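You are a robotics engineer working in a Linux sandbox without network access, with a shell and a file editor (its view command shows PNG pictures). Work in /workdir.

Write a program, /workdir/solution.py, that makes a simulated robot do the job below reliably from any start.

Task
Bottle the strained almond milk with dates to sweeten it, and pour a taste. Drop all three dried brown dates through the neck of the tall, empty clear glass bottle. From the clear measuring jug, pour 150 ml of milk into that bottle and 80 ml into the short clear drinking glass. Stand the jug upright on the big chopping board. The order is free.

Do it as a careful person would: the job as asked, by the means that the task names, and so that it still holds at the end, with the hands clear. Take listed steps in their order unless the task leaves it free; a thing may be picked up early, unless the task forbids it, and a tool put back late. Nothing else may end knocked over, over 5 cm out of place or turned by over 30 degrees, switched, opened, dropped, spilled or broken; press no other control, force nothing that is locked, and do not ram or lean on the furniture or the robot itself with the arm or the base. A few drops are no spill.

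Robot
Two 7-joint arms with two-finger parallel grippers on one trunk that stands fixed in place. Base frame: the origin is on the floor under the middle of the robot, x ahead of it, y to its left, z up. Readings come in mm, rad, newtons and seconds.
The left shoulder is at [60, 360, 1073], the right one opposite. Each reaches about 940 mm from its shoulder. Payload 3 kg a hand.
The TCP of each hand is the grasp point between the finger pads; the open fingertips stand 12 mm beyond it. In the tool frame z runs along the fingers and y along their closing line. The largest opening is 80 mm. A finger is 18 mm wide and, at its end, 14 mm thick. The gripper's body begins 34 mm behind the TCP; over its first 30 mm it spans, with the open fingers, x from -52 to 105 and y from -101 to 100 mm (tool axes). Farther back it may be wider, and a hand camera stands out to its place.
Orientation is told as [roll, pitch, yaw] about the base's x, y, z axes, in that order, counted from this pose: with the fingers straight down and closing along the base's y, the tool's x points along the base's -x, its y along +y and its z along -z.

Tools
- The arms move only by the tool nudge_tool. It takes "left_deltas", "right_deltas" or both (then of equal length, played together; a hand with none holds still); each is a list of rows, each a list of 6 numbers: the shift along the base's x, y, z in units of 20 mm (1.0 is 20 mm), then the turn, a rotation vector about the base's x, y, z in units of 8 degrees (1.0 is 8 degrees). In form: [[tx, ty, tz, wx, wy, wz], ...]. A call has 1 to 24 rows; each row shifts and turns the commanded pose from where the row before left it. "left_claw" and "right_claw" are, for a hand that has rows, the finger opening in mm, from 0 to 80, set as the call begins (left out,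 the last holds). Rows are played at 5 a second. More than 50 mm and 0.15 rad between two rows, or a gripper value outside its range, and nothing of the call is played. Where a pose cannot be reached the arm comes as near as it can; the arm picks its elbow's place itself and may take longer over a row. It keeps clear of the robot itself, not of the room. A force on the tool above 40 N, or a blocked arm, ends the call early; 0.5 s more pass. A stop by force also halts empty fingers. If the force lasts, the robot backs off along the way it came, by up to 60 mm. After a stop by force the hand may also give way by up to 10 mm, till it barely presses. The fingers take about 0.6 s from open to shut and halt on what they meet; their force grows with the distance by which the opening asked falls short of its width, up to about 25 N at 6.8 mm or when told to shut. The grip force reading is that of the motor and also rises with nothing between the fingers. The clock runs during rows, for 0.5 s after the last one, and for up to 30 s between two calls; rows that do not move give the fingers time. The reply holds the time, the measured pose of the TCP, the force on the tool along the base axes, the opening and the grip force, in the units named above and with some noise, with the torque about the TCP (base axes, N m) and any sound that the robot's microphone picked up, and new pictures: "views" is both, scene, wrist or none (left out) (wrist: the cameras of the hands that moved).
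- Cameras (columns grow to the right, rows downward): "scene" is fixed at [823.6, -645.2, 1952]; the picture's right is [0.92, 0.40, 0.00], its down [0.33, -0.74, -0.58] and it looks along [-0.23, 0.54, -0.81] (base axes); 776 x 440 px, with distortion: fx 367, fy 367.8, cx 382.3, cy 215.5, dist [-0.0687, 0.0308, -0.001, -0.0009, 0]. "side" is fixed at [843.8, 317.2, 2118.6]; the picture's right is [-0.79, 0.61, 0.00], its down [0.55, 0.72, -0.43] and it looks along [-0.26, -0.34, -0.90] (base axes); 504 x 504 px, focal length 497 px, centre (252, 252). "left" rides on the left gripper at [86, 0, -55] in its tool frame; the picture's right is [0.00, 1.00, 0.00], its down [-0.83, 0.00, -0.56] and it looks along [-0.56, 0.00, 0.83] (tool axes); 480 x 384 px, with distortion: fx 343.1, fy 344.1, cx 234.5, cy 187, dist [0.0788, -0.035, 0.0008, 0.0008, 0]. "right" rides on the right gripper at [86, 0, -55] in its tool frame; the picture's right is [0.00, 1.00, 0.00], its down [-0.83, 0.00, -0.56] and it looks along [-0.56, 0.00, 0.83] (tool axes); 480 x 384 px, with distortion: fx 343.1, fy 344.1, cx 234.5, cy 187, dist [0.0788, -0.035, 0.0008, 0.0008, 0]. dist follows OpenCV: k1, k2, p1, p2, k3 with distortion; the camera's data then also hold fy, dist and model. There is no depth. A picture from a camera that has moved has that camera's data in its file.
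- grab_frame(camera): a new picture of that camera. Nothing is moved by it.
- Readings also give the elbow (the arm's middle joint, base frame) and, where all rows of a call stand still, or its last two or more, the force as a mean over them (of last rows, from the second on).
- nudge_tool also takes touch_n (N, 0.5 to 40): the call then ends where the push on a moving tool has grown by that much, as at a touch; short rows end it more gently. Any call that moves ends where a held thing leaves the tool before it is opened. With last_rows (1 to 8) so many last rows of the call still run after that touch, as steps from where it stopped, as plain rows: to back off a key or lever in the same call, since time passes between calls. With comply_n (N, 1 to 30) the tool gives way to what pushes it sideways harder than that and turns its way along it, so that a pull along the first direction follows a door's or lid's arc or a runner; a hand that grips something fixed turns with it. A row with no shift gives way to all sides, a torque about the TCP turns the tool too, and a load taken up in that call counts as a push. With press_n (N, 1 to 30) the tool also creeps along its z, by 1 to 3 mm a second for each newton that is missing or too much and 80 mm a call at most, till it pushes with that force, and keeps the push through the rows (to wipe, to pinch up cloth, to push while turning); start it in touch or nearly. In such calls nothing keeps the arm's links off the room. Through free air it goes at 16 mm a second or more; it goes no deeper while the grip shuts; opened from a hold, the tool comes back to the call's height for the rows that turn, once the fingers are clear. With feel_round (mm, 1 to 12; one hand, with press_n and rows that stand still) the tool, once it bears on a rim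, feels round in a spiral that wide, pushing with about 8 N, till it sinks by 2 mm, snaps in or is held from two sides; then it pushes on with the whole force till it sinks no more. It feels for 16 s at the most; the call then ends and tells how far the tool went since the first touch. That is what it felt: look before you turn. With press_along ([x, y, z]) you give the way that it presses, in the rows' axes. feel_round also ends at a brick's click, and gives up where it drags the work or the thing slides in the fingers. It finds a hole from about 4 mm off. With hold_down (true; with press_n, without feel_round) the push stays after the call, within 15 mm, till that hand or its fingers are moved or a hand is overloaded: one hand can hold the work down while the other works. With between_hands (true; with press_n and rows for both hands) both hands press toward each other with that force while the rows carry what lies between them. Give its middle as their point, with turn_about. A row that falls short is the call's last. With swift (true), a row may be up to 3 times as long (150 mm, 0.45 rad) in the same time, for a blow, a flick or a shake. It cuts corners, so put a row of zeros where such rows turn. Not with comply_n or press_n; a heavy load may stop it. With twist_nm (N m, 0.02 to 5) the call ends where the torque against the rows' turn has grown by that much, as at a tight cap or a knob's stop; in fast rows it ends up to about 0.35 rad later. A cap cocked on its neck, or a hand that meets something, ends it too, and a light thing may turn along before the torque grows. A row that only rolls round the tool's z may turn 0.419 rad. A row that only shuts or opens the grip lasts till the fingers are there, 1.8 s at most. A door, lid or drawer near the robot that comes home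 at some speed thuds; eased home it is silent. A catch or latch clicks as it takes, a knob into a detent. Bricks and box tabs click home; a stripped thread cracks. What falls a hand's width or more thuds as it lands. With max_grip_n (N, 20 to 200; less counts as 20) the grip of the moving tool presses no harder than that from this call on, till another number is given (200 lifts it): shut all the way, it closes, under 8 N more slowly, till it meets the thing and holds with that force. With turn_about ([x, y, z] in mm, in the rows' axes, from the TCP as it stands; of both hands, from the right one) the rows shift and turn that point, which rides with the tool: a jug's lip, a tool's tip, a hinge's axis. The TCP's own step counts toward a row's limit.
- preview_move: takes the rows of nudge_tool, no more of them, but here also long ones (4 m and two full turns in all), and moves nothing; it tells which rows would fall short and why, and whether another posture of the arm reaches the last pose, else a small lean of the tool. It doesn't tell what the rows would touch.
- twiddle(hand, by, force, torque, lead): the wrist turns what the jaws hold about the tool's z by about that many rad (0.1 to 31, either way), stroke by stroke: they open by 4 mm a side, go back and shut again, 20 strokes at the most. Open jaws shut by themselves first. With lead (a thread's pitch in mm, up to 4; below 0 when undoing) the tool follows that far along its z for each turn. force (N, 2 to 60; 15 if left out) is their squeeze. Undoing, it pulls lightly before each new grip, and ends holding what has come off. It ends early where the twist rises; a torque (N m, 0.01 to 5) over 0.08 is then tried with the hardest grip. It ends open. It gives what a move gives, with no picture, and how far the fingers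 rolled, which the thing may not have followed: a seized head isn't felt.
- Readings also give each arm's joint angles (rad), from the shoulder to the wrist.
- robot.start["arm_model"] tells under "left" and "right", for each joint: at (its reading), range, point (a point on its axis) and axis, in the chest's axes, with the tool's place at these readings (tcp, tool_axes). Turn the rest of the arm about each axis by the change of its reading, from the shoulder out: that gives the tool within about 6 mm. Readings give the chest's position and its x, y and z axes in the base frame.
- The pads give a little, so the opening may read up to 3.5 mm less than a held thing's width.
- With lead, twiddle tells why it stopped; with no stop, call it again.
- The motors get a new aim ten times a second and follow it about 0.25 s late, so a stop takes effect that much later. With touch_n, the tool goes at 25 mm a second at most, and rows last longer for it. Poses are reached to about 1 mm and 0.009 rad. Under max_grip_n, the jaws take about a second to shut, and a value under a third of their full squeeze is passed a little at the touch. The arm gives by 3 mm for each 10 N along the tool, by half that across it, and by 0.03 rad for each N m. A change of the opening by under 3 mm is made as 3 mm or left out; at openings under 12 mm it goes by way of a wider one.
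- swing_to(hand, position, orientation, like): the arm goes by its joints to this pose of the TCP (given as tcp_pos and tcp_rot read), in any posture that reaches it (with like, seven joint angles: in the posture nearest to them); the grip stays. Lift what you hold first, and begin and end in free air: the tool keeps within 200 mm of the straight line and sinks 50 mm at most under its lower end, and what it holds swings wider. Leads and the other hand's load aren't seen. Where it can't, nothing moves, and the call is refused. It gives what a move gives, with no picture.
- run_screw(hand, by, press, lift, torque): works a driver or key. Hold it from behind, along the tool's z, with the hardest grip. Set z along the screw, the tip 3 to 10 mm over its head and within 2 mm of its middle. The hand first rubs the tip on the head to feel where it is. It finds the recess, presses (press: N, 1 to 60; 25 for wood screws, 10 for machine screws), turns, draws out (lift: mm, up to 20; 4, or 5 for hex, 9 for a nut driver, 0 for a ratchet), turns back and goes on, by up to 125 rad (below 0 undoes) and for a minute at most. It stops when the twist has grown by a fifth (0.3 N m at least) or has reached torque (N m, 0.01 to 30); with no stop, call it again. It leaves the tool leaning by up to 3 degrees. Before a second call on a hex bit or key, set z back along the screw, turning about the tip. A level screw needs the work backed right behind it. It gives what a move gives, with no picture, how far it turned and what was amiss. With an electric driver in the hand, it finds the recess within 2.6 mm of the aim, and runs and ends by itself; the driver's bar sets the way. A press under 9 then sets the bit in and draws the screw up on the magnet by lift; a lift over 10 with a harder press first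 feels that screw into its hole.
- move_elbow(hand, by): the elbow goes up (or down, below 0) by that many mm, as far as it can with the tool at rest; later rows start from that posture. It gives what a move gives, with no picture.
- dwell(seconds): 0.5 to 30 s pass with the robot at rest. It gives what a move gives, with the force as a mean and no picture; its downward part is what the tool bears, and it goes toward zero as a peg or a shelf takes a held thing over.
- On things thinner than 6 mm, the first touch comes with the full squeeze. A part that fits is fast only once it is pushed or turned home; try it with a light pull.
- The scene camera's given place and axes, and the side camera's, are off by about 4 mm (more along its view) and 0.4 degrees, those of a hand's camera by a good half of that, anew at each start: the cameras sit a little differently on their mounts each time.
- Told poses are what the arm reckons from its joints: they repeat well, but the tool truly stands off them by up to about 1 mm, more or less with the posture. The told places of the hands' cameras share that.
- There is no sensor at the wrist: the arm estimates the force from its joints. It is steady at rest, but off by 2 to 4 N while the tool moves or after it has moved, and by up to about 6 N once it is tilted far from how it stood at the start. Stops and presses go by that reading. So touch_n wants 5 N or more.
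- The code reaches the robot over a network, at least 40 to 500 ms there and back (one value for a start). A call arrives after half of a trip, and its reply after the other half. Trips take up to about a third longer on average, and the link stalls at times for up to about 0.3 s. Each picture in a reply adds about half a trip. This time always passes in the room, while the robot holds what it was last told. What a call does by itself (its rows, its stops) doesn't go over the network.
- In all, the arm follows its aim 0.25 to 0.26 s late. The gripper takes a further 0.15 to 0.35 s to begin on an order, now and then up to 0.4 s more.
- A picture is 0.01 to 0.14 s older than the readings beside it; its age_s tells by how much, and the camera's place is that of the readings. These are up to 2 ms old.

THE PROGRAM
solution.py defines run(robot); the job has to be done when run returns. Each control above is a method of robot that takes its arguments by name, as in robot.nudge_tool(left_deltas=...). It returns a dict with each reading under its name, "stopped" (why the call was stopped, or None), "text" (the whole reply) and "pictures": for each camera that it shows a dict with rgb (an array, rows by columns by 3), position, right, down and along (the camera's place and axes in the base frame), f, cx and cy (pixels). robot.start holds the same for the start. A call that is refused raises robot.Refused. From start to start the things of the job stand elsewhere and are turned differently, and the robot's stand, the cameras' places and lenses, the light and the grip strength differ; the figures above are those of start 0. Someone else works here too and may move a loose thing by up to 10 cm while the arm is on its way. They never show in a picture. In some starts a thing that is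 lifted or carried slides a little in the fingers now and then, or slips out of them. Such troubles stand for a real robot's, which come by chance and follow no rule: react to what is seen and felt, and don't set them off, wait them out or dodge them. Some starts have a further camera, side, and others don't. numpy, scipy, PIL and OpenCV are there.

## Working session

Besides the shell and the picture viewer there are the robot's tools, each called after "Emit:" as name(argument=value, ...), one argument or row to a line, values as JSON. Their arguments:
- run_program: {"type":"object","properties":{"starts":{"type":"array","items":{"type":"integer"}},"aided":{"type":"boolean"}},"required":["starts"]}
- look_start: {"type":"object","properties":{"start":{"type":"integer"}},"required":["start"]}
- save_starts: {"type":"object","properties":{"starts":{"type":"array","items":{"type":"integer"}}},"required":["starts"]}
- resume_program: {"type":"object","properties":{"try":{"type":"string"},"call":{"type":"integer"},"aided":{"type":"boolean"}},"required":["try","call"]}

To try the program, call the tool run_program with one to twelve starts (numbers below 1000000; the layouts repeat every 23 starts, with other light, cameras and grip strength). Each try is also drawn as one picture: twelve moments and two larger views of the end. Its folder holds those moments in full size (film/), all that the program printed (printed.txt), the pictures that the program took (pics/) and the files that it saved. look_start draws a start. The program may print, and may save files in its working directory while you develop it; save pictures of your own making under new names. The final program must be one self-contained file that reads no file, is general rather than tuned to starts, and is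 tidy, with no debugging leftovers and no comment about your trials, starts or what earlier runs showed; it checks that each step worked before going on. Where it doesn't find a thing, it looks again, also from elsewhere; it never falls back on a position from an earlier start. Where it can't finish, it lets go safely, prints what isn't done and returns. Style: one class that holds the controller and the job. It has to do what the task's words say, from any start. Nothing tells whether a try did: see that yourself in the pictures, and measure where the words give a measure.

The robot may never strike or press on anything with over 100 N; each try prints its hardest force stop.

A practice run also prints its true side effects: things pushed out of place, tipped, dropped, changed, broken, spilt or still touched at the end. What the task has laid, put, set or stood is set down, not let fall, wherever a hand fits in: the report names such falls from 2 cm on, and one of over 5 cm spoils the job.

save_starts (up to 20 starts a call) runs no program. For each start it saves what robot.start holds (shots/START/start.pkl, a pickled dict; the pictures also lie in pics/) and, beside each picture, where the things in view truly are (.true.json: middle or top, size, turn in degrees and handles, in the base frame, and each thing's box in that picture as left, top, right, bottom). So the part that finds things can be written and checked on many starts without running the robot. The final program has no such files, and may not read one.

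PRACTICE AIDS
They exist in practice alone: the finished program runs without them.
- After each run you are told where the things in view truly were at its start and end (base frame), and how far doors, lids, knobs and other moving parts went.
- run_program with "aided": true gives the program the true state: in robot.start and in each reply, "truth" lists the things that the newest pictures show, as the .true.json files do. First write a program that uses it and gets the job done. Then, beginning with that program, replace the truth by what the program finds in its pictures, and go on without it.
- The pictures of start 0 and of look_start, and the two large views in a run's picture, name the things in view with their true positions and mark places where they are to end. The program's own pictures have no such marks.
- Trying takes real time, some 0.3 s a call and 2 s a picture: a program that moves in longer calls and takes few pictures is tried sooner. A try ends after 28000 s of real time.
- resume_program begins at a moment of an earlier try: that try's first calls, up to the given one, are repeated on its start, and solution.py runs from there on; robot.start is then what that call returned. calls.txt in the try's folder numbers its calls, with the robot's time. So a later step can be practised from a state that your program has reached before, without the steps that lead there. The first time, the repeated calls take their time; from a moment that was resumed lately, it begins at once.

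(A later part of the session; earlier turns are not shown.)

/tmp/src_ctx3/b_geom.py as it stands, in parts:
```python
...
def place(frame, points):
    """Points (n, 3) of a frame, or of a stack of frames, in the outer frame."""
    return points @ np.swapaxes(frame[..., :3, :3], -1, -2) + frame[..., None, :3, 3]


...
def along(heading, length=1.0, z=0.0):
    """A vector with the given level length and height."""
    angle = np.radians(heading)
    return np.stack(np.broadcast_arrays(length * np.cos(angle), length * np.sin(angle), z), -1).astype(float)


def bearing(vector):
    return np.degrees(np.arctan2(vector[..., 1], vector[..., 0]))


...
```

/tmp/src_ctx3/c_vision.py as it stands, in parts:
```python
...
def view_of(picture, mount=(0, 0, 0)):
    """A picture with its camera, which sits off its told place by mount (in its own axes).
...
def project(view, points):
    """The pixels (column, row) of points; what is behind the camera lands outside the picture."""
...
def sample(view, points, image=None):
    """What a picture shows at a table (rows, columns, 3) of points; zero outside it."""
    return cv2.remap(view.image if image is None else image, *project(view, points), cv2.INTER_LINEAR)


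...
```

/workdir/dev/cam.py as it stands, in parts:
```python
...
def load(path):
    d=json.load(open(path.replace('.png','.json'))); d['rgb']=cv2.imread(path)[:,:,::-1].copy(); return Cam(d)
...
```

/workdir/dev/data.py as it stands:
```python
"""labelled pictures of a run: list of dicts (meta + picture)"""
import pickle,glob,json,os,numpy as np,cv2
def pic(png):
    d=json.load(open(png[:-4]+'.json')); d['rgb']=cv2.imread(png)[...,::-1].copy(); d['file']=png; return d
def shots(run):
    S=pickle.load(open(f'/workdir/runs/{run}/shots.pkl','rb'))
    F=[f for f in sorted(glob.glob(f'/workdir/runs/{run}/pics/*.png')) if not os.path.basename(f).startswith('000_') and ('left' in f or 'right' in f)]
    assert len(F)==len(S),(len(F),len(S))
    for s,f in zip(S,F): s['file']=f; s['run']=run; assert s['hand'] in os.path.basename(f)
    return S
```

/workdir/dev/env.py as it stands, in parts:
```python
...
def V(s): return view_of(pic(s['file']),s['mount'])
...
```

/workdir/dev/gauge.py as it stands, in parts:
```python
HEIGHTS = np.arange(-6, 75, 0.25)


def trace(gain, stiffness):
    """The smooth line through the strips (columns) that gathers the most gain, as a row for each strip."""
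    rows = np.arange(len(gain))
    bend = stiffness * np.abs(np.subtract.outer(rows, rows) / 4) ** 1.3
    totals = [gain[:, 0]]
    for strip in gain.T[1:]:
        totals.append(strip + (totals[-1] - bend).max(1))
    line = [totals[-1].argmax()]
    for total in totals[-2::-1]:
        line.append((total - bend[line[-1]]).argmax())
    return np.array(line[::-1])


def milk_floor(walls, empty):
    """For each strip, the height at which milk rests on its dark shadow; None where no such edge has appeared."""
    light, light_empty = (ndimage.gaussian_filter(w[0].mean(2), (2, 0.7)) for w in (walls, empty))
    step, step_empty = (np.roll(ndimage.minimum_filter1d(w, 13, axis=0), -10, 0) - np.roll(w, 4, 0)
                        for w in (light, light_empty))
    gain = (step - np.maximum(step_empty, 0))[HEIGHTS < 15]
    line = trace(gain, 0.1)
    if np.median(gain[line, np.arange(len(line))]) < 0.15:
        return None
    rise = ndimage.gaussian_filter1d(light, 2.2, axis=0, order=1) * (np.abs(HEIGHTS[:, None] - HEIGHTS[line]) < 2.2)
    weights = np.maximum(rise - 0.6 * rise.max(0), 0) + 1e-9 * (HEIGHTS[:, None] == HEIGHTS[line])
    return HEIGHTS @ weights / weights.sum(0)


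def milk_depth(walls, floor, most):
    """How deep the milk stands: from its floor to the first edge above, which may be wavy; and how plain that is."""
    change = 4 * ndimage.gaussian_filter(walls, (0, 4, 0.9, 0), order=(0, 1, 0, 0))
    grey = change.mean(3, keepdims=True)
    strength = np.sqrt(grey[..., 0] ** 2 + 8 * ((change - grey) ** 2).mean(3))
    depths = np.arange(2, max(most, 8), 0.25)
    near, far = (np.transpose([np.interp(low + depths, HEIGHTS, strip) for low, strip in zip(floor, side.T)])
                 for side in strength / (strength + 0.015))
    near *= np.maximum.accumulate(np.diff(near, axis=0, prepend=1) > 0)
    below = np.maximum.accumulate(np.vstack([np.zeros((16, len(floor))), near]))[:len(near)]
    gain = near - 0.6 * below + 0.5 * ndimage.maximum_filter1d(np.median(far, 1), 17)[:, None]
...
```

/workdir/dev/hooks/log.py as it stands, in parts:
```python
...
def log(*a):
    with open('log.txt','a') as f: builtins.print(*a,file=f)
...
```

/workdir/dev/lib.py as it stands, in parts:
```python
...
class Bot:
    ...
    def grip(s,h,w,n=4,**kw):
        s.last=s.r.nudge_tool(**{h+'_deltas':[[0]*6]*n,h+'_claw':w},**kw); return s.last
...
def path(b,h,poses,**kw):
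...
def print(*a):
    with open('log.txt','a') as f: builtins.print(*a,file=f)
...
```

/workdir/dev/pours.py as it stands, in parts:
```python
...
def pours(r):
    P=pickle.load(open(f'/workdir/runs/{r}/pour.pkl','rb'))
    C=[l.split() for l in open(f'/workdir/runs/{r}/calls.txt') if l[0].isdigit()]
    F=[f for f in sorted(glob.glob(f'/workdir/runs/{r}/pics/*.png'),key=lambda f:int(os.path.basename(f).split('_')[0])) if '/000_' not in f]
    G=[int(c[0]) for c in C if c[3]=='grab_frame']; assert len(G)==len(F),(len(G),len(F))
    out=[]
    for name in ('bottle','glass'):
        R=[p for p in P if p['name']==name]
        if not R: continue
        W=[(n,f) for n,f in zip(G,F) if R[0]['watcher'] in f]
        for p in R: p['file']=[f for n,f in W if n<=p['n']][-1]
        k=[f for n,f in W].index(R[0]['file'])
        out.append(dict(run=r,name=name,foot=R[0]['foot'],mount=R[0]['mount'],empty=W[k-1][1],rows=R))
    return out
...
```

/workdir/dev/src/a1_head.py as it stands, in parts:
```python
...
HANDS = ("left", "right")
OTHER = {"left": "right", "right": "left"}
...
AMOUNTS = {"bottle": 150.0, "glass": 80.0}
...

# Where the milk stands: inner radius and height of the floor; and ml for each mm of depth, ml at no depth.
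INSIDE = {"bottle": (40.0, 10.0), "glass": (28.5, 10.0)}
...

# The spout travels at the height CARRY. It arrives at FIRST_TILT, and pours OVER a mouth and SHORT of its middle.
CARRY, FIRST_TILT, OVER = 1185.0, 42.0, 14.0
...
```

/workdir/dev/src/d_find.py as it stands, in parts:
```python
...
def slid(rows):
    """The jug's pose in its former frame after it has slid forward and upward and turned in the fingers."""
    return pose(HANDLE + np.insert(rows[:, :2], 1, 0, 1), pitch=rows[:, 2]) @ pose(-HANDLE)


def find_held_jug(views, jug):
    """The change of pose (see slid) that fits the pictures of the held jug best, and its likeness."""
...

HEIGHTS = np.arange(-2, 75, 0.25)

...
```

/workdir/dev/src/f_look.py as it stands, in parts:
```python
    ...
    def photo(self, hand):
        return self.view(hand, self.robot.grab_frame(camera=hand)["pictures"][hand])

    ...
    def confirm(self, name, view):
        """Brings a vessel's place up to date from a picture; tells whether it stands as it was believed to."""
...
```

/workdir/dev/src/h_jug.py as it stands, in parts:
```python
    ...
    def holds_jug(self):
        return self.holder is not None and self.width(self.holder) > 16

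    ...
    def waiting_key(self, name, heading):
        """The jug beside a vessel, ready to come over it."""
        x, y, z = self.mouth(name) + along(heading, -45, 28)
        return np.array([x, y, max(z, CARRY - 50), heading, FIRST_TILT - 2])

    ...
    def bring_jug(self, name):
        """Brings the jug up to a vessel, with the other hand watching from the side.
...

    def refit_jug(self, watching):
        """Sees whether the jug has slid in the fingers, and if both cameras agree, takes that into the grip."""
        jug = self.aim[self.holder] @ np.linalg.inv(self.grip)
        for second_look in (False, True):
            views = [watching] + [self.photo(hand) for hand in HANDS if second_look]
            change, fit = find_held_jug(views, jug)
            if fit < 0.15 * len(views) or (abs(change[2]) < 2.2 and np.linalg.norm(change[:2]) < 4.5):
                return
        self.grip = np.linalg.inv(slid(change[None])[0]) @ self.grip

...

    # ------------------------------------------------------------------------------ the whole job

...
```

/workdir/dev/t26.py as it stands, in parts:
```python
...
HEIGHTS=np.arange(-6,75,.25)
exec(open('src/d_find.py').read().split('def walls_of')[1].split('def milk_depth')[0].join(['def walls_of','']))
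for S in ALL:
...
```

```bash
cd /workdir; for s in 54 55 56 57 59; do echo $s; grep -h "held" runs/019_start$s/log.txt | sed -E 's/.*(bottle|glass) tilt ([0-9]+).*held (.*)/\2:\3/; s/ +/ /g; s/.*held refit/REFIT/; s/array//; s/np.float64//' | awk 'NR%3==1 || /REFIT/' | tr '\n' '|' | cut -c1-900; echo; done; grep -h "held refit" runs/02*/log.txt
```

```text
54
REFIT (([-1. , 1.25, 8.12]), (0.9361464012145996))|44:[0.8 3. 1.2] 0.32|46:[0.8 2.2 0.9] 0.32|48:[0. 1.5 0.1] 0.32|51:[0. 2.2 0.6] 0.33|53:[-0.2 -0.2 -0.4] 0.31|56:[-0.5 0.8 0.4] 0.33|58:[-1.2 -0.5 0.1] 0.3|61:[-0.8 0.5 0.1] 0.3|64:[-0.5 1. 0.8] 0.29|67:[-1.2 -0.8 -0.6] 0.27|70:[-2.5 0. -0.5] 0.27|74:[-1.8 -0.5 -0.2] 0.26|78:[-1.2 -0.8 0.8] 0.25|85:[-2. -0.5 0. ] 0.26|

55
43:[-2. -0.2 0.4] 0.45|46:[-1.2 0.8 0.8] 0.43|48:[-0.2 -0.8 0.4] 0.44|51:[-0.5 -0.8 0.1] 0.4|53:[-1.8 -1.2 -0.1] 0.42|56:[-0.8 2. 1.8] 0.37|59:[-1.8 -0.8 0. ] 0.36|61:[-2.8 -1.5 -0.6] 0.33|64:[-1.8 0.5 0.8] 0.35|67:[-2. -2.2 -0.5] 0.37|69:[ 0. -1.8 0.8] 0.27|63:[ 0. -0.2 -0.4] 0.29|64:[ 0. -0.2 -0.4] 0.29|68:[2.2 2.5 0.5] 0.37|72:[1.8 1.8 0.4] 0.43|77:[ 1.2 2.2 -1.1] 0.42|80:[ 0.8 1.2 -0.9] 0.41|69:[ 1. 2. -1.] 0.44|

56
43:[1. 2.2 1.4] 0.28|46:[1.2 2. 1.4] 0.3|49:[ 0.5 1.2 -0.2] 0.32|51:[0.5 2. 0.4] 0.29|54:[-1.2 -0.2 -1. ] 0.29|56:[-1.5 -0.8 -1. ] 0.31|59:[-1. 0.5 -0.6] 0.3|61:[0.2 3. 0.8] 0.28|63:[-0.5 0.5 -0.1] 0.32|66:[-1.5 0.8 -0.8] 0.29|68:[-2. 1. -0.9] 0.28|62:[-0.8 1.2 0.4] 0.29|64:[-0.5 0. -0.8] 0.4|67:[-0.8 0. -1. ] 0.39|71:[-1. 0.8 0. ] 0.4|74:[-1. 0.5 -0.6] 0.39|75:[-1. 1.2 -0.5] 0.4|76:[-1.5 1.2 -0.9] 0.4|68:[-1.5 1.2 -0.9] 0.4|

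57
REFIT (([0.5 , 2.25, 1.75]), (1.0598479034423829))|45:[-0.5 1.2 1.2] 0.43|47:[-2. -1. 0.2] 0.39|50:[-1.2 0.8 1.1] 0.37|52:[0.2 1. 1.4] 0.36|54:[0.8 2.2 1.6] 0.39|56:[-1. 1. 1.] 0.4|58:[-1.8 0. 0. ] 0.36|60:[-1.5 1.2 0.6] 0.36|62:[-2.2 -0.2 -0.4] 0.36|64:[-2.8 -1.2 -0.2] 0.32|65:[-1.8 0. 0. ] 0.34|60:[-1.5 0. 0.9] 0.33|60:[-1.5 0. 0.9] 0.33|63:[-0.5 3. 0.6] 0.44|66:[-1. 0.8 0.6] 0.43|69:[-2. 0.2 -0.8] 0.4|72:[-0.8 1. 0. ] 0.43|73:[-0.5 1.5 0.4] 0.43|65:[-0.5 1.5 0.2] 0.43|69:[-0.5 0.2 -0.8] 0.46|73:[-0.5 0.5 -0.1] 0.43|80:[-0.8 0.8 -0.5] 0.46|88:[-0.8 2.2 0.1] 0.46|

59
 [65 t=106.2] STOP nudge_tool stopped in row 1 (left hand): the held thing left the tool; the commanded pose is now the measured one|REFIT (([-0.75, 0. , 2.88]), (1.052170189857483))|44:[1.5 1. 0.9] 0.43|47:[-1.5 -3. -1.2] 0.42|49:[ 0.2 -1.2 -0.1] 0.43|52:[-0.2 -2.8 -1.4] 0.41|54:[-1.2 -1.8 -1. ] 0.39|56:[ 0. -0.2 0.4] 0.38|59:[-1.2 -1. -0.6] 0.37|61:[-0.8 -2.2 -1. ] 0.38|63:[-1. -1.5 -1.2] 0.37|66:[-1. -2.5 -1.4] 0.37|68:[ 0.2 -1.2 -1.1] 0.33|70:[-0.2 -1.5 -1.1] 0.33|74:[ 0.2 -0.8 -0.9] 0.34|77:[ 1.8 -1.5 -1.4] 0.33|73:[ 0.2 -0.5 -0.5] 0.31|78:[ 0.8 -0.5 -1.1] 0.3|

   held refit (array([-0.25,  0.75,  7.12]), np.float64(0.9278612683296203))
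   held refit (array([-0.75, -1.  ,  2.12]), np.float64(0.9488057373046875))
```

```bash
cd /workdir/dev; cp -r src src_ctx4; python3 - <<'EOF'
import re
p='src/d_find.py'; s=open(p).read()
i=s.index('HEIGHTS = np.arange(-2, 75, 0.25)')
s=s[:i]+'''HEIGHTS = np.arange(-6, 75, 0.25)


def walls_of(view, name, foot):
    """The log colours of a vessel's near and far wall, by HEIGHTS and in 15 upright strips."""
    angles = bearing(view.eye - foot) + np.linspace(-55, 55, 75)
    walls = [sample(view, foot + along(angles + turn, INSIDE[name][0], HEIGHTS[:, None])) for turn in (0, 180)]
    return np.log(np.reshape(walls, (2, len(HEIGHTS), 15, 5, 3)) + 8).mean(3)


def trace(gain, stiffness):
    """The smooth line through the strips (columns) that gathers the most gain, as a row for each strip."""
    rows = np.arange(len(gain))
    bend = stiffness * np.abs(np.subtract.outer(rows, rows) / 4) ** 1.3
    totals = [gain[:, 0]]
    for strip in gain.T[1:]:
        totals.append(strip + (totals[-1] - bend).max(1))
    line = [totals[-1].argmax()]
    for total in totals[-2::-1]:
        line.append((total - bend[line[-1]]).argmax())
    return np.array(line[::-1])


def milk_floor(walls, empty):
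    """For each strip, the height at which milk rests on its dark shadow; None where no such edge has appeared."""
    light, light_empty = (ndimage.gaussian_filter(w[0].mean(2), (2, 0.7)) for w in (walls, empty))
    step, step_empty = (np.roll(ndimage.minimum_filter1d(w, 13, axis=0), -10, 0) - np.roll(w, 4, 0)
                        for w in (light, light_empty))
    gain = (step - np.maximum(step_empty, 0))[HEIGHTS < 15]
    line = trace(gain, 0.1)
    if np.median(gain[line, np.arange(len(line))]) < 0.15:
        return None
    offset = np.abs(HEIGHTS[:, None] - HEIGHTS[line])
    rise = ndimage.gaussian_filter1d(light, 2.2, axis=0, order=1) * (offset < 2.2)
    weights = np.maximum(rise - 0.6 * rise.max(0), 0) + 1e-9 * (offset == 0)
    return HEIGHTS @ weights / weights.sum(0)


def level_edges(walls):
    """How plainly the colour changes with the height, from 0 to 1."""
    change = 4 * ndimage.gaussian_filter(walls, (0, 4, 0.9, 0), order=(0, 1, 0, 0))
    grey = change.mean(3, keepdims=True)
    strength = np.sqrt(grey[..., 0] ** 2 + 8 * ((change - grey) ** 2).mean(3))
    return strength / (strength + 0.015)


def milk_depth(walls, empty, floor, most):
    """From the milk's floor to the first edge above it, which may be wavy; None where that edge isn't plain and new."""
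    depths = np.arange(2, most, 0.25)
    near, far, new = (np.transpose([np.interp(low + depths, HEIGHTS, strip) for low, strip in zip(floor, wall.T)])
                      for wall in (*level_edges(walls), level_edges(walls - empty)[0]))
    near *= np.maximum.accumulate(np.diff(near, axis=0, prepend=1) > 0)
    below = np.maximum.accumulate(np.vstack([np.zeros((16, len(floor))), near]))[:len(near)]
    line = trace(near - 0.6 * below + 0.5 * ndimage.maximum_filter1d(np.median(far, 1), 17)[:, None], 0.05)
    return depths[line].mean() if np.median(np.minimum(near, new)[line, np.arange(len(line))]) > 0.45 else None


def capacity(tilt):
    """How much the jug can hold at a tilt."""
    return np.interp(tilt, *CAPACITY)


def tilt_for(volume):
    """The tilt at which the jug can just hold a volume."""
    return np.interp(volume, CAPACITY[1, ::-1], CAPACITY[0, ::-1])


def outflow(excess, seconds):
    """How much runs out in a time, of the milk that stands above the spout's lip."""
    above = np.maximum(excess, 0)
    return above * (1 - (1 + 0.1 * seconds * above ** (1 / 3)) ** -3)
'''
open(p,'w').write(s)

p='src/a1_head.py'; s=open(p).read()
a=s.index('# Where the milk stands'); b=s.index('# The spout travels')
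s=s[:a]+'''# Inside the vessels: the radius, the height of the floor, and ml for each mm of depth.
INSIDE = {"bottle": (40.0, 7.5, 5.13), "glass": (28.5, 9.2, 2.75)}

# Tilts of the jug, and how much it can hold at them. It is filled with FULLEST at the most.
CAPACITY = np.array([(0, 1300), (40, 667), (50, 484), (54, 400), (58, 317), (62, 240), (66, 173), (70, 115),
                     (74, 66), (78, 30), (82, 6), (88, -20)], float).T
FULLEST = 400.0

'''+s[b:]
open(p,'w').write(s)

p='src/h_jug.py'; s=open(p).read()
a=s.index('    def refit_jug'); b=s.index('    # ------------------------------------------------------------------------------ the whole job')
s=s[:a]+'''    def refit_jug(self, watching, least):
        """Sees whether the jug has slid in the fingers, and if both cameras agree, takes that into the grip."""
        jug = self.aim[self.holder] @ np.linalg.inv(self.grip)
        for second_look in (False, True):
            views = [watching] + [self.photo(hand) for hand in HANDS if second_look]
            change, fit = find_held_jug(views, jug)
            if fit < 0.15 * len(views) or np.linalg.norm(change / (2, 2, 1)) < least:
                return
        self.grip = np.linalg.inv(slid(change[None])[0]) @ self.grip

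    def dry_tilt(self):
        """A tilt at which nothing runs out yet."""
        return tilt_for(self.most_milk + 70)

    def pour(self, name):
        """Brings the spout over a vessel and pours its amount, if the vessel stands where it was believed to."""
        watcher = OTHER[self.holder]
        heading, view = self.bring_jug(name)
        if not self.holds_jug() or not self.confirm(name, view):
            return
        self.refit_jug(view, 2)
        if self.carry(self.pour_key(name, heading, self.dry_tilt()), speed=60, spin=8):
            view = self.photo(watcher)
            if self.confirm(name, view):
                self.meter(name, heading, walls_of(view, name, self.things[name]))
        if self.holds_jug():
            self.carry(self.pour_key(name, heading, min(self.dry_tilt(), self.jug_key()[4]) - 5), spin=12)
            self.carry(self.waiting_key(name, heading))

    def read_depth(self, name, view, empty, most):
        """The depth of the milk in a vessel: 0 while none shows, None where the picture doesn't tell."""
        walls = walls_of(view, name, self.things[name])
        floor = milk_floor(walls, empty)
        if floor is not None:
            self.floors[name] = floor
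        depth = milk_depth(walls, empty, self.floors.get(name, np.full(walls.shape[2], INSIDE[name][1])), most)
        return depth if name in self.floors or (depth or 0) > 11 else 0

    def meter(self, name, heading, empty):
        """Tilts the jug by small steps, and back, until the watcher sees the vessel's amount at rest in it.

        How much the jug holds isn't known, so many guesses of it run alongside, and the one that explains
        the latest depths best sets the next step.
        """
        watcher, goal, per_mm = OTHER[self.holder], AMOUNTS[name], INSIDE[name][2]
        left = np.arange(self.most_milk, 0, -1)
        poured, misfit = np.zeros((2, len(left)))
        best, rests, tilt = 0, 0, self.jug_key()[4]
        for _ in range(45):
            lack, excess = goal - poured[best], left[best] - capacity(tilt)
            if rests >= 3 and lack < 0.9 * per_mm + 1:
                break
            rests = rests + 1 if 0 < rests < 3 or lack < 1 + 0.6 * max(excess, 0) else 0
            wanted = -80 if rests else min(lack + 2, 0.5 * lack + 8, 38)
            target = tilt if rests > 1 else tilt_for(left[best] - wanted)
            began, before = self.state["time_s"], capacity(tilt)
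            if abs(target - tilt) < 0.1:
                self.state = self.robot.dwell(seconds=0.5)
            elif not self.carry(self.pour_key(name, heading, target), speed=30, spin=8 if rests else 2.5):
                break
            view = self.photo(watcher)
            if not rests:
                self.refit_jug(view, 3.5)
            tilt, seconds = self.jug_key()[4], self.state["time_s"] - began
            for share, room in ((seconds - 0.6, before), (0.6, capacity(tilt))):
                flow = outflow(left - room, share)
                left, poured = left - flow, poured + flow
            depth = self.read_depth(name, view, empty, poured[best] / per_mm + 22)
            if depth is not None:
                error = np.maximum(poured / per_mm, 5.5) - depth if depth else np.maximum(poured / per_mm - 2, 0)
                misfit = 0.6 * misfit + (1 + 2 * bool(rests)) * np.minimum(np.abs(error) + 2 * (poured < 1) * bool(depth), 5)
            best = misfit.argmin()
            if poured[best] > 0:
                self.poured[name] = poured[best]
        self.most_milk = min(self.most_milk, left[best] + 30)

'''+s[b:]
open(p,'w').write(s)
EOF
cat > simpour.py <<'EOF'
from env import *
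class Sim(Job):
    def __init__(s,seed):
        r=s.r=np.random.default_rng(seed); s.holder='left'; s.poured={}; s.floors={}; s.most_milk=FULLEST; s.state={'time_s':0.}; s.robot=s
        s.V=r.uniform(270,330); s.k=r.uniform(.18,.5); s.trip=r.uniform(.05,.6); s.scale=r.uniform(.9,1.08); s.off=r.normal(0,.9); s.dead=r.uniform(0,5); s.n=0; s.flowing=False; s.peak=0; s.log=[]
    def begin(s,name):
        s.name=name; s.P=0; s.hist=[(s.state['time_s']-9,0)]; s.off+=s.r.normal(0,.7); s.tilt=s.real=s.dry_tilt(); s.n=0; s.peak=0; s.tops=0; s.back=False; s.thr=s.r.uniform(1,8 if name=='bottle' else 12); s.bias=s.r.normal(0,.5); s.t=s.t0=s.state['time_s']
    def adv(s,dt,goal=None):
        n=max(int(dt/.05),1); a=s.real
        for i in range(n):
            if goal is not None: s.real=a+(goal-a)*(i+1)/n
            E=s.V-capacity(60+(s.real-60)*s.scale+s.off); s.flowing=E>(.5 if s.flowing else s.dead)
            q=s.k*E**1.33*dt/n if s.flowing else 0; q=min(q,s.V); s.peak=max(s.peak,q*n/dt); s.V-=q; s.P+=q; s.t+=dt/n; s.hist.append((s.t,s.P))
    def jug_key(s): return np.r_[0,0,0,0,s.tilt]
    def pour_key(s,n,h,t): return t
    def carry(s,t,speed,spin):
        if t<s.tilt-2: s.back=True
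        elif s.back and t>s.tilt+1: s.tops+=1; s.back=False
        s.adv(s.trip/2+.25); s.adv(np.ceil(5*abs(t-s.tilt)/spin)*.2,t); s.adv(.25); s.tilt=t; s.state={'time_s':s.t}; s.adv(s.trip/2); return True
    def dwell(s,seconds): s.adv(s.trip/2+seconds); st={'time_s':s.t}; s.adv(s.trip/2); return st
    def photo(s,h): s.adv(s.trip/2); s.seen=np.interp(s.t-.3,*np.transpose(s.hist)); s.still=s.seen-np.interp(s.t-.9,*np.transpose(s.hist))<1; s.adv(s.trip+.2); s.n+=1
    def refit_jug(s,*a): pass
    def read_depth(s,name,v,e,most):
        d=s.seen/INSIDE[name][2]
        if s.seen<s.thr: r=0
        else: r=min(most,max(d,5.5)+(s.r.normal(0,.25) if s.still else s.bias+s.r.normal(0,2.5 if s.r.random()<.1 else .8)))
        s.log.append('%.1f:%.0f/%.0f'%(s.tilt,s.seen,r*INSIDE[name][2])); return r
def trial(N=200,show=0):
    R={'bottle':[],'glass':[]}
    for seed in range(N):
        s=Sim(seed)
        for name in R:
            s.log=[]; s.begin(name); s.meter(name,0,None); s.adv(1); R[name].append((s.P-AMOUNTS[name],s.n,s.t-s.t0,s.tops,s.peak))
            if seed<show: print(name,round(s.P),' '.join(s.log))
    for name,r in R.items():
        r=np.array(r); print(name,'err',np.percentile(r[:,0],[0,2,16,50,84,98,100]).round(1),'cycles',r[:,1].mean().round(1),r[:,1].max(),'time',r[:,2].mean().round(1),'tops',r[:,3].mean(),'peak',np.percentile(r[:,4],[50,100]).round(0))
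if __name__=='__main__': trial(200,5)
EOF
python3 simpour.py
```

```text
bottle 152 55.8:0/0 56.9:0/0 58.0:0/0 59.2:5/0 60.4:22/24 61.4:41/9 62.6:59/42 63.8:78/74 65.0:96/96 66.1:114/111 66.8:127/123 67.4:137/139 67.6:144/139 67.9:149/145 62.5:152/153 62.5:152/151 62.5:152/152
glass 79 68.2:1/0 70.2:12/14 71.8:32/34 72.9:48/45 73.8:59/62 74.2:67/68 74.8:74/78 67.8:79/80 67.8:79/80 67.8:79/80
bottle 150 55.8:0/0 56.9:0/0 58.0:0/0 59.2:4/0 60.4:22/30 61.5:45/43 62.6:66/65 63.8:87/88 65.1:109/107 65.8:125/126 66.2:135/141 66.5:141/131 66.8:147/147 61.6:150/150 61.6:150/150 61.6:150/150
glass 79 67.1:13/16 68.2:32/28 69.5:49/48 70.1:61/57 70.8:69/68 71.1:76/75 65.0:79/79 65.0:79/79 65.0:79/79
bottle 152 55.8:0/0 56.9:0/0 58.0:0/0 59.2:8/33 60.3:26/28 61.5:45/47 62.7:63/66 64.0:83/84 65.3:102/106 66.1:117/119 66.8:127/124 67.4:136/145 61.9:140/138 61.9:140/138 61.9:140/138 68.1:145/146 68.1:150/154 62.9:152/152 62.9:152/152 62.9:152/152
glass 80 68.6:6/0 70.6:26/30 71.8:42/39 73.1:56/58 73.6:66/68 74.2:71/73 74.4:75/71 67.8:76/77 67.8:76/77 67.8:76/76 74.8:78/82 68.1:80/80 68.1:80/80 68.1:80/79
bottle 154 55.8:0/0 56.9:0/0 58.0:0/0 59.2:0/0 60.4:0/0 61.6:0/0 63.0:7/27 64.3:26/25 65.6:48/42 67.0:71/71 68.5:96/98 69.9:117/115 70.7:133/133 71.2:144/141 71.6:150/156 65.5:154/153 65.5:154/153 65.5:154/155
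glass 84 72.0:0/0 74.5:15/17 76.7:42/37 78.4:62/61 79.4:73/75 79.8:80/81 70.9:84/83 70.9:84/84 70.9:84/84
bottle 154 55.8:0/0 56.9:0/0 58.0:0/0 59.2:0/0 60.4:9/25 61.6:28/25 62.8:49/39 64.1:72/60 65.4:93/88 66.9:114/108 67.8:131/128 68.3:142/144 68.6:148/144 68.8:152/151 63.4:154/151 63.4:154/153 63.4:154/154
glass 81 69.2:0/0 71.4:11/17 73.0:32/30 74.6:53/55 75.4:65/67 76.2:74/73 76.4:79/78 69.1:81/81 69.1:81/81 69.1:81/81
bottle err [-7.2 -5.8 -3.1  0.2  3.7  9.  14.6] cycles 16.7 21.0 time 35.1 tops 0.055 peak [20. 28.]
glass err [-4.1 -3.4 -2.  -0.3  2.3  5.1  6. ] cycles 10.4 15.0 time 23.4 tops 0.09 peak [20. 27.]
```

```bash
cd /workdir/dev; cat > t32.py <<'EOF'
import simpour,re,inspect,textwrap,sys
from simpour import *
import env
src=open('src/h_jug.py').read(); src=textwrap.dedent(src[src.index('    def meter'):src.index('    # ------------------------------------------------------------------------------ the whole job')])
def go(**k):
    s=src
    for a,b in k.values(): assert a in s,a; s=s.replace(a,b)
    g=dict(vars(env)); exec(s,g); Sim.meter=g['meter']; print([b for a,b in k.values()]); trial(250)
W='min(lack + 2, 0.5 * lack + 8, 38)'; F='0.6 * misfit'; S='lack < 1 + 0.6 * max(excess, 0)'
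if sys.argv[1]=='a':
  go(w=(W,'min(lack + 1, 0.5 * lack + 8, 43)'))
  go(w=(W,'min(lack + 1, 0.5 * lack + 8, 43)'),f=(F,'0.45 * misfit'))
  go(w=(W,'min(lack + 1, 0.5 * lack + 8, 43)'),f=(F,'0.75 * misfit'))
else:
  go(w=(W,'min(lack + 1, 0.5 * lack + 8, 43)'),s=(S,'lack < 2.5 + 0.6 * max(excess, 0)'))
  go(w=(W,'min(lack + 1, 0.4 * lack + 8, 43)'),s=(S,'lack < 2.5 + 0.6 * max(excess, 0)'))
  go(w=(W,'min(lack, 0.6 * lack + 4, 43)'),s=(S,'lack < 2.5 + 0.6 * max(excess, 0)'),f=(F,'0.5 * misfit'))
EOF
(python3 t32.py a > /tmp/a.txt &) ; python3 t32.py b; sleep 3; cat /tmp/a.txt
```

```text
['min(lack + 1, 0.5 * lack + 8, 43)', 'lack < 2.5 + 0.6 * max(excess, 0)']
bottle err [-7.4 -5.9 -3.1 -0.6  2.4  7.  15.7] cycles 15.5 21.0 time 33.1 tops 0.156 peak [23. 31.]
glass err [-4.2 -3.9 -2.7 -1.1  0.5  3.9  6.8] cycles 10.3 18.0 time 24.0 tops 0.252 peak [21. 28.]
['min(lack + 1, 0.4 * lack + 8, 43)', 'lack < 2.5 + 0.6 * max(excess, 0)']
bottle err [-7.  -5.7 -3.7 -1.3  2.4  7.3 11.1] cycles 16.2 23.0 time 34.1 tops 0.116 peak [23. 31.]
glass err [-4.8 -3.3 -2.5 -1.   1.   3.6  5.1] cycles 11.5 19.0 time 26.0 tops 0.288 peak [19. 27.]
['min(lack, 0.6 * lack + 4, 43)', 'lack < 2.5 + 0.6 * max(excess, 0)', '0.5 * misfit']
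bottle err [-6.9 -5.4 -3.6 -1.4  2.6  8.  17.5] cycles 15.9 23.0 time 33.9 tops 0.232 peak [23. 31.]
glass err [-4.6 -3.7 -2.8 -1.3  0.7  3.4  7.3] cycles 11.2 18.0 time 25.4 tops 0.328 peak [20. 29.]
['min(lack + 1, 0.5 * lack + 8, 43)']
bottle err [-6.6 -5.3 -2.5 -0.1  3.2  7.  15.7] cycles 15.8 21.0 time 33.3 tops 0.08 peak [23. 31.]
glass err [-4.7 -3.5 -2.2 -0.8  1.3  5.1  8.5] cycles 10.4 15.0 time 23.6 tops 0.096 peak [20. 28.]
['min(lack + 1, 0.5 * lack + 8, 43)', '0.45 * misfit']
bottle err [-6.5 -5.2 -2.6  0.1  4.2  8.8 18.7] cycles 15.6 22.0 time 33.3 tops 0.144 peak [23. 31.]
glass err [-4.2 -3.5 -2.1 -0.2  2.2  5.3 10.9] cycles 10.3 18.0 time 23.4 tops 0.084 peak [20. 29.]
['min(lack + 1, 0.5 * lack + 8, 43)', '0.75 * misfit']
bottle err [-6.6 -4.9 -2.6 -0.2  3.1  8.3 15.5] cycles 15.9 21.0 time 33.5 tops 0.068 peak [23. 31.]
glass err [-4.5 -3.3 -2.2 -0.8  1.1  4.8  9.9] cycles 10.6 19.0 time 23.7 tops 0.108 peak [20. 28.]
```

```bash
cd /workdir/dev; sed -i 's/min(lack + 2, 0.5 \* lack + 8, 38)/min(lack + 1, 0.45 * lack + 8, 43)/; s/lack < 1 + 0.6 \* max(excess, 0)/lack < 2 + 0.6 * max(excess, 0)/; s/misfit = 0.6 \* misfit/misfit = 0.65 * misfit/' src/h_jug.py; grep -n "confirm bottle\|darkened\|drop_date" ../runs/020_start56/log.txt | tail -14; tail -42 ../runs/020_start56/calls.txt | tr '\n' ';'; cat > t33.py <<'EOF'
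from env import *
import re
rows=[]
for r in ('020_start56','020_start67','020_start72'):
    C=[l.split() for l in open(f'/workdir/runs/{r}/calls.txt') if l[0].isdigit()]
    F=[f for f in sorted(glob.glob(f'/workdir/runs/{r}/pics/*.png'),key=lambda f:int(os.path.basename(f).split('_')[0])) if '/000_' not in f]
    G=[int(c[0]) for c in C if c[3]=='grab_frame']; L=open(f'/workdir/runs/{r}/log.txt').read()
    foot=pickle.load(open(f'/workdir/runs/{r}/pour.pkl','rb'))[0]['foot']; ims=[]
    for n in re.findall(r'\[(\d+) t=[\d.]+\] drop_date',L):
        k=G.index(int(n))
        for f in F[k-1:k+1]:
            v=view_of(pic(f)); c,w=project(v,foot+(0,0,120)); c,w=int(c),int(w)
            im=np.pad(v.image,((150,150),(150,150),(0,0)))[w+150-120:w+150+140,c+150-60:c+150+60,::-1].astype(np.uint8)[::-1,::-1]
            ims.append(cv2.resize(im,None,fx=2,fy=2,interpolation=cv2.INTER_CUBIC))
    rows.append(np.hstack(ims))
cv2.imwrite('v.png',np.vstack(rows))
EOF
python3 t33.py
```

```text
8:   [17] confirm bottle True [525.56 -29.12 920.  ] shift [ 0.   -1.56]  
10:   [24] confirm bottle True [526.09 -28.93 920.  ] shift [0.53 0.19]  
32:   [83] confirm bottle True [525.47 -27.37 920.  ] shift [-0.62  1.56]  
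33:   [87] confirm bottle True [525.15 -26.75 920.  ] shift [-0.31  0.62]  
34:   darkened 20
35:[90 t=137.1] drop_date ['right'] -> False 38.1s
38:   [100] confirm bottle True [525.15 -26.12 920.  ] shift [0.   0.62]  
39:   [104] confirm bottle True [524.84 -25.81 920.  ] shift [-0.31  0.31]  
40:   darkened 0
41:[107 t=166.3] drop_date ['right'] -> False 43.8s
44:   [117] confirm bottle True [524.84 -26.43 920.  ] shift [ 0.   -0.62]  
45:   [121] confirm bottle True [524.84 -26.43 920.  ] shift [0. 0.]  
46:   darkened 0
47:[124 t=194.4] drop_date ['right'] -> False 40.4s
107 166.5 s grab_frame;108 168.8 s swing_to;109 172.0 s swing_to;110 172.1 s grab_frame;111 174.1 s nudge_tool;112 174.3 s grab_frame;113 177.1 s nudge_tool;114 179.9 s nudge_tool;115 183.2 s nudge_tool;116 184.2 s swing_to;117 184.3 s grab_frame;118 186.1 s swing_to;119 188.2 s swing_to;120 190.7 s nudge_tool;121 190.9 s grab_frame;122 193.4 s nudge_tool;123 194.4 s nudge_tool;124 194.6 s grab_frame;125 196.8 s swing_to;126 198.8 s swing_to;127 201.4 s nudge_tool;128 201.6 s grab_frame;129 204.7 s swing_to;130 204.9 s grab_frame;131 208.2 s swing_to;132 208.3 s grab_frame;133 210.6 s swing_to;134 210.8 s grab_frame;135 214.1 s swing_to;136 214.2 s grab_frame;137 217.1 s swing_to;138 217.3 s grab_frame;139 221.1 s swing_to;140 221.3 s grab_frame;141 224.2 s swing_to;142 224.3 s grab_frame;143 227.2 s swing_to;144 227.4 s grab_frame;145 230.0 s swing_to;146 230.2 s grab_frame;147 232.2 s swing_to;148 233.9 s swing_to;
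```

View /workdir/dev/v.png

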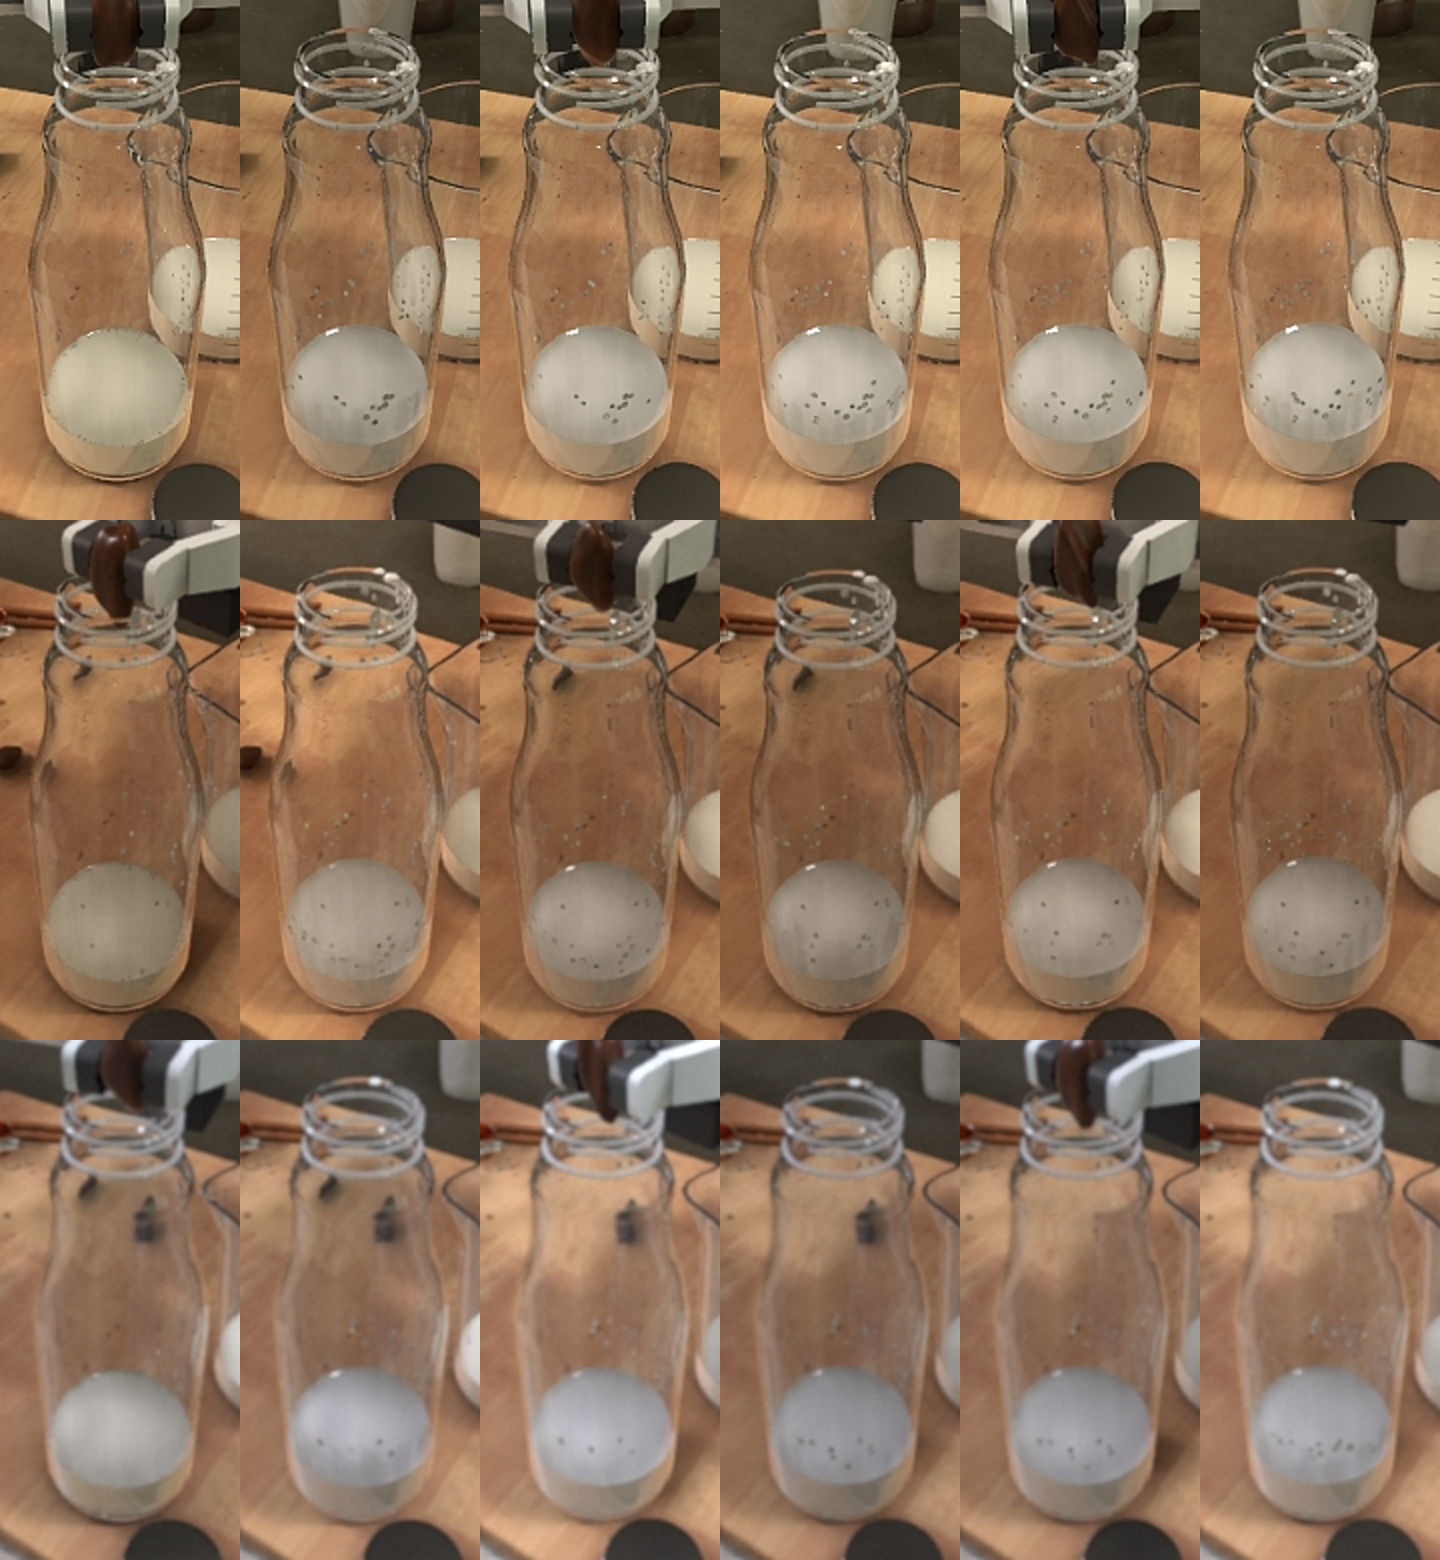

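```bash
cd /workdir/dev; cat > t34.py <<'EOF'
from env import *
import re
def risen(before, after, foot):
    """How far the milk in the bottle has risen between two pictures from one place."""
    first, second = (level_edges(walls_of(view, "bottle", foot))**3 for view in (before, after))
    near = np.abs(HEIGHTS - INSIDE["bottle"][1] - AMOUNTS["bottle"] / INSIDE["bottle"][2]) < 10
    shifts = np.arange(-12, 13)
    out=[]
    for k in ([0],[1],[0,1]):
        out.append(shifts[np.argmax([(first * np.roll(second, -shift, 1))[k][:, near].sum() for shift in shifts])] / 4)
    return out
for r in ('020_start56','020_start67','020_start72'):
    C=[l.split() for l in open(f'/workdir/runs/{r}/calls.txt') if l[0].isdigit()]
    F=[f for f in sorted(glob.glob(f'/workdir/runs/{r}/pics/*.png'),key=lambda f:int(os.path.basename(f).split('_')[0])) if '/000_' not in f]
    G=[int(c[0]) for c in C if c[3]=='grab_frame']; L=open(f'/workdir/runs/{r}/log.txt').read()
    foot=pickle.load(open(f'/workdir/runs/{r}/pour.pkl','rb'))[0]['foot']; ims=[]
    for n in re.findall(r'\[(\d+) t=[\d.]+\] drop_date',L):
        k=G.index(int(n)); V=[view_of(pic(f)) for f in F[k-2:k+1]]
        print(r,n,'null',risen(V[0],V[1],foot),'drop',risen(V[1],V[2],foot))
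EOF
python3 t34.py
```

```text
020_start56 90 null [np.float64(-1.0), np.float64(-0.75), np.float64(-0.75)] drop [np.float64(1.0), np.float64(2.75), np.float64(2.0)]
020_start56 107 null [np.float64(0.25), np.float64(0.25), np.float64(0.25)] drop [np.float64(0.75), np.float64(1.0), np.float64(1.0)]
020_start56 124 null [np.float64(0.25), np.float64(0.5), np.float64(0.25)] drop [np.float64(1.0), np.float64(1.25), np.float64(1.25)]
020_start67 119 null [np.float64(-1.25), np.float64(-2.25), np.float64(-2.25)] drop [np.float64(3.0), np.float64(0.75), np.float64(0.75)]
020_start67 136 null [np.float64(-0.25), np.float64(-0.75), np.float64(-0.75)] drop [np.float64(-0.25), np.float64(0.25), np.float64(0.25)]
020_start67 153 null [np.float64(0.5), np.float64(0.0), np.float64(0.0)] drop [np.float64(1.5), np.float64(1.0), np.float64(1.0)]
020_start72 90 null [np.float64(-1.25), np.float64(-0.75), np.float64(-0.75)] drop [np.float64(0.0), np.float64(3.0), np.float64(2.0)]
020_start72 107 null [np.float64(-0.75), np.float64(0.0), np.float64(-0.25)] drop [np.float64(0.75), np.float64(1.25), np.float64(1.0)]
020_start72 125 null [np.float64(-0.25), np.float64(0.25), np.float64(0.0)] drop [np.float64(0.25), np.float64(1.0), np.float64(0.75)]
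```

```bash
cd /workdir; grep -h -i "sound\|thud" runs/*/log.txt | cut -c1-160 | sed -E 's/\[[0-9]+ t=[0-9.]+\]//' | sort | uniq -c | sort -rn | head; grep -c "drop_date" runs/020_start*/log.txt; grep -i -B1 -A3 "sound" runs/020_start55/log.txt | head -20; cat runs/020_start56/printed.txt | head
```

```text
runs/020_start54/log.txt:0
runs/020_start55/log.txt:3
runs/020_start56/log.txt:3
runs/020_start57/log.txt:0
runs/020_start59/log.txt:0
runs/020_start62/log.txt:0
runs/020_start64/log.txt:3
runs/020_start65/log.txt:0
runs/020_start67/log.txt:3
runs/020_start69/log.txt:3
runs/020_start70/log.txt:3
runs/020_start72/log.txt:3
```

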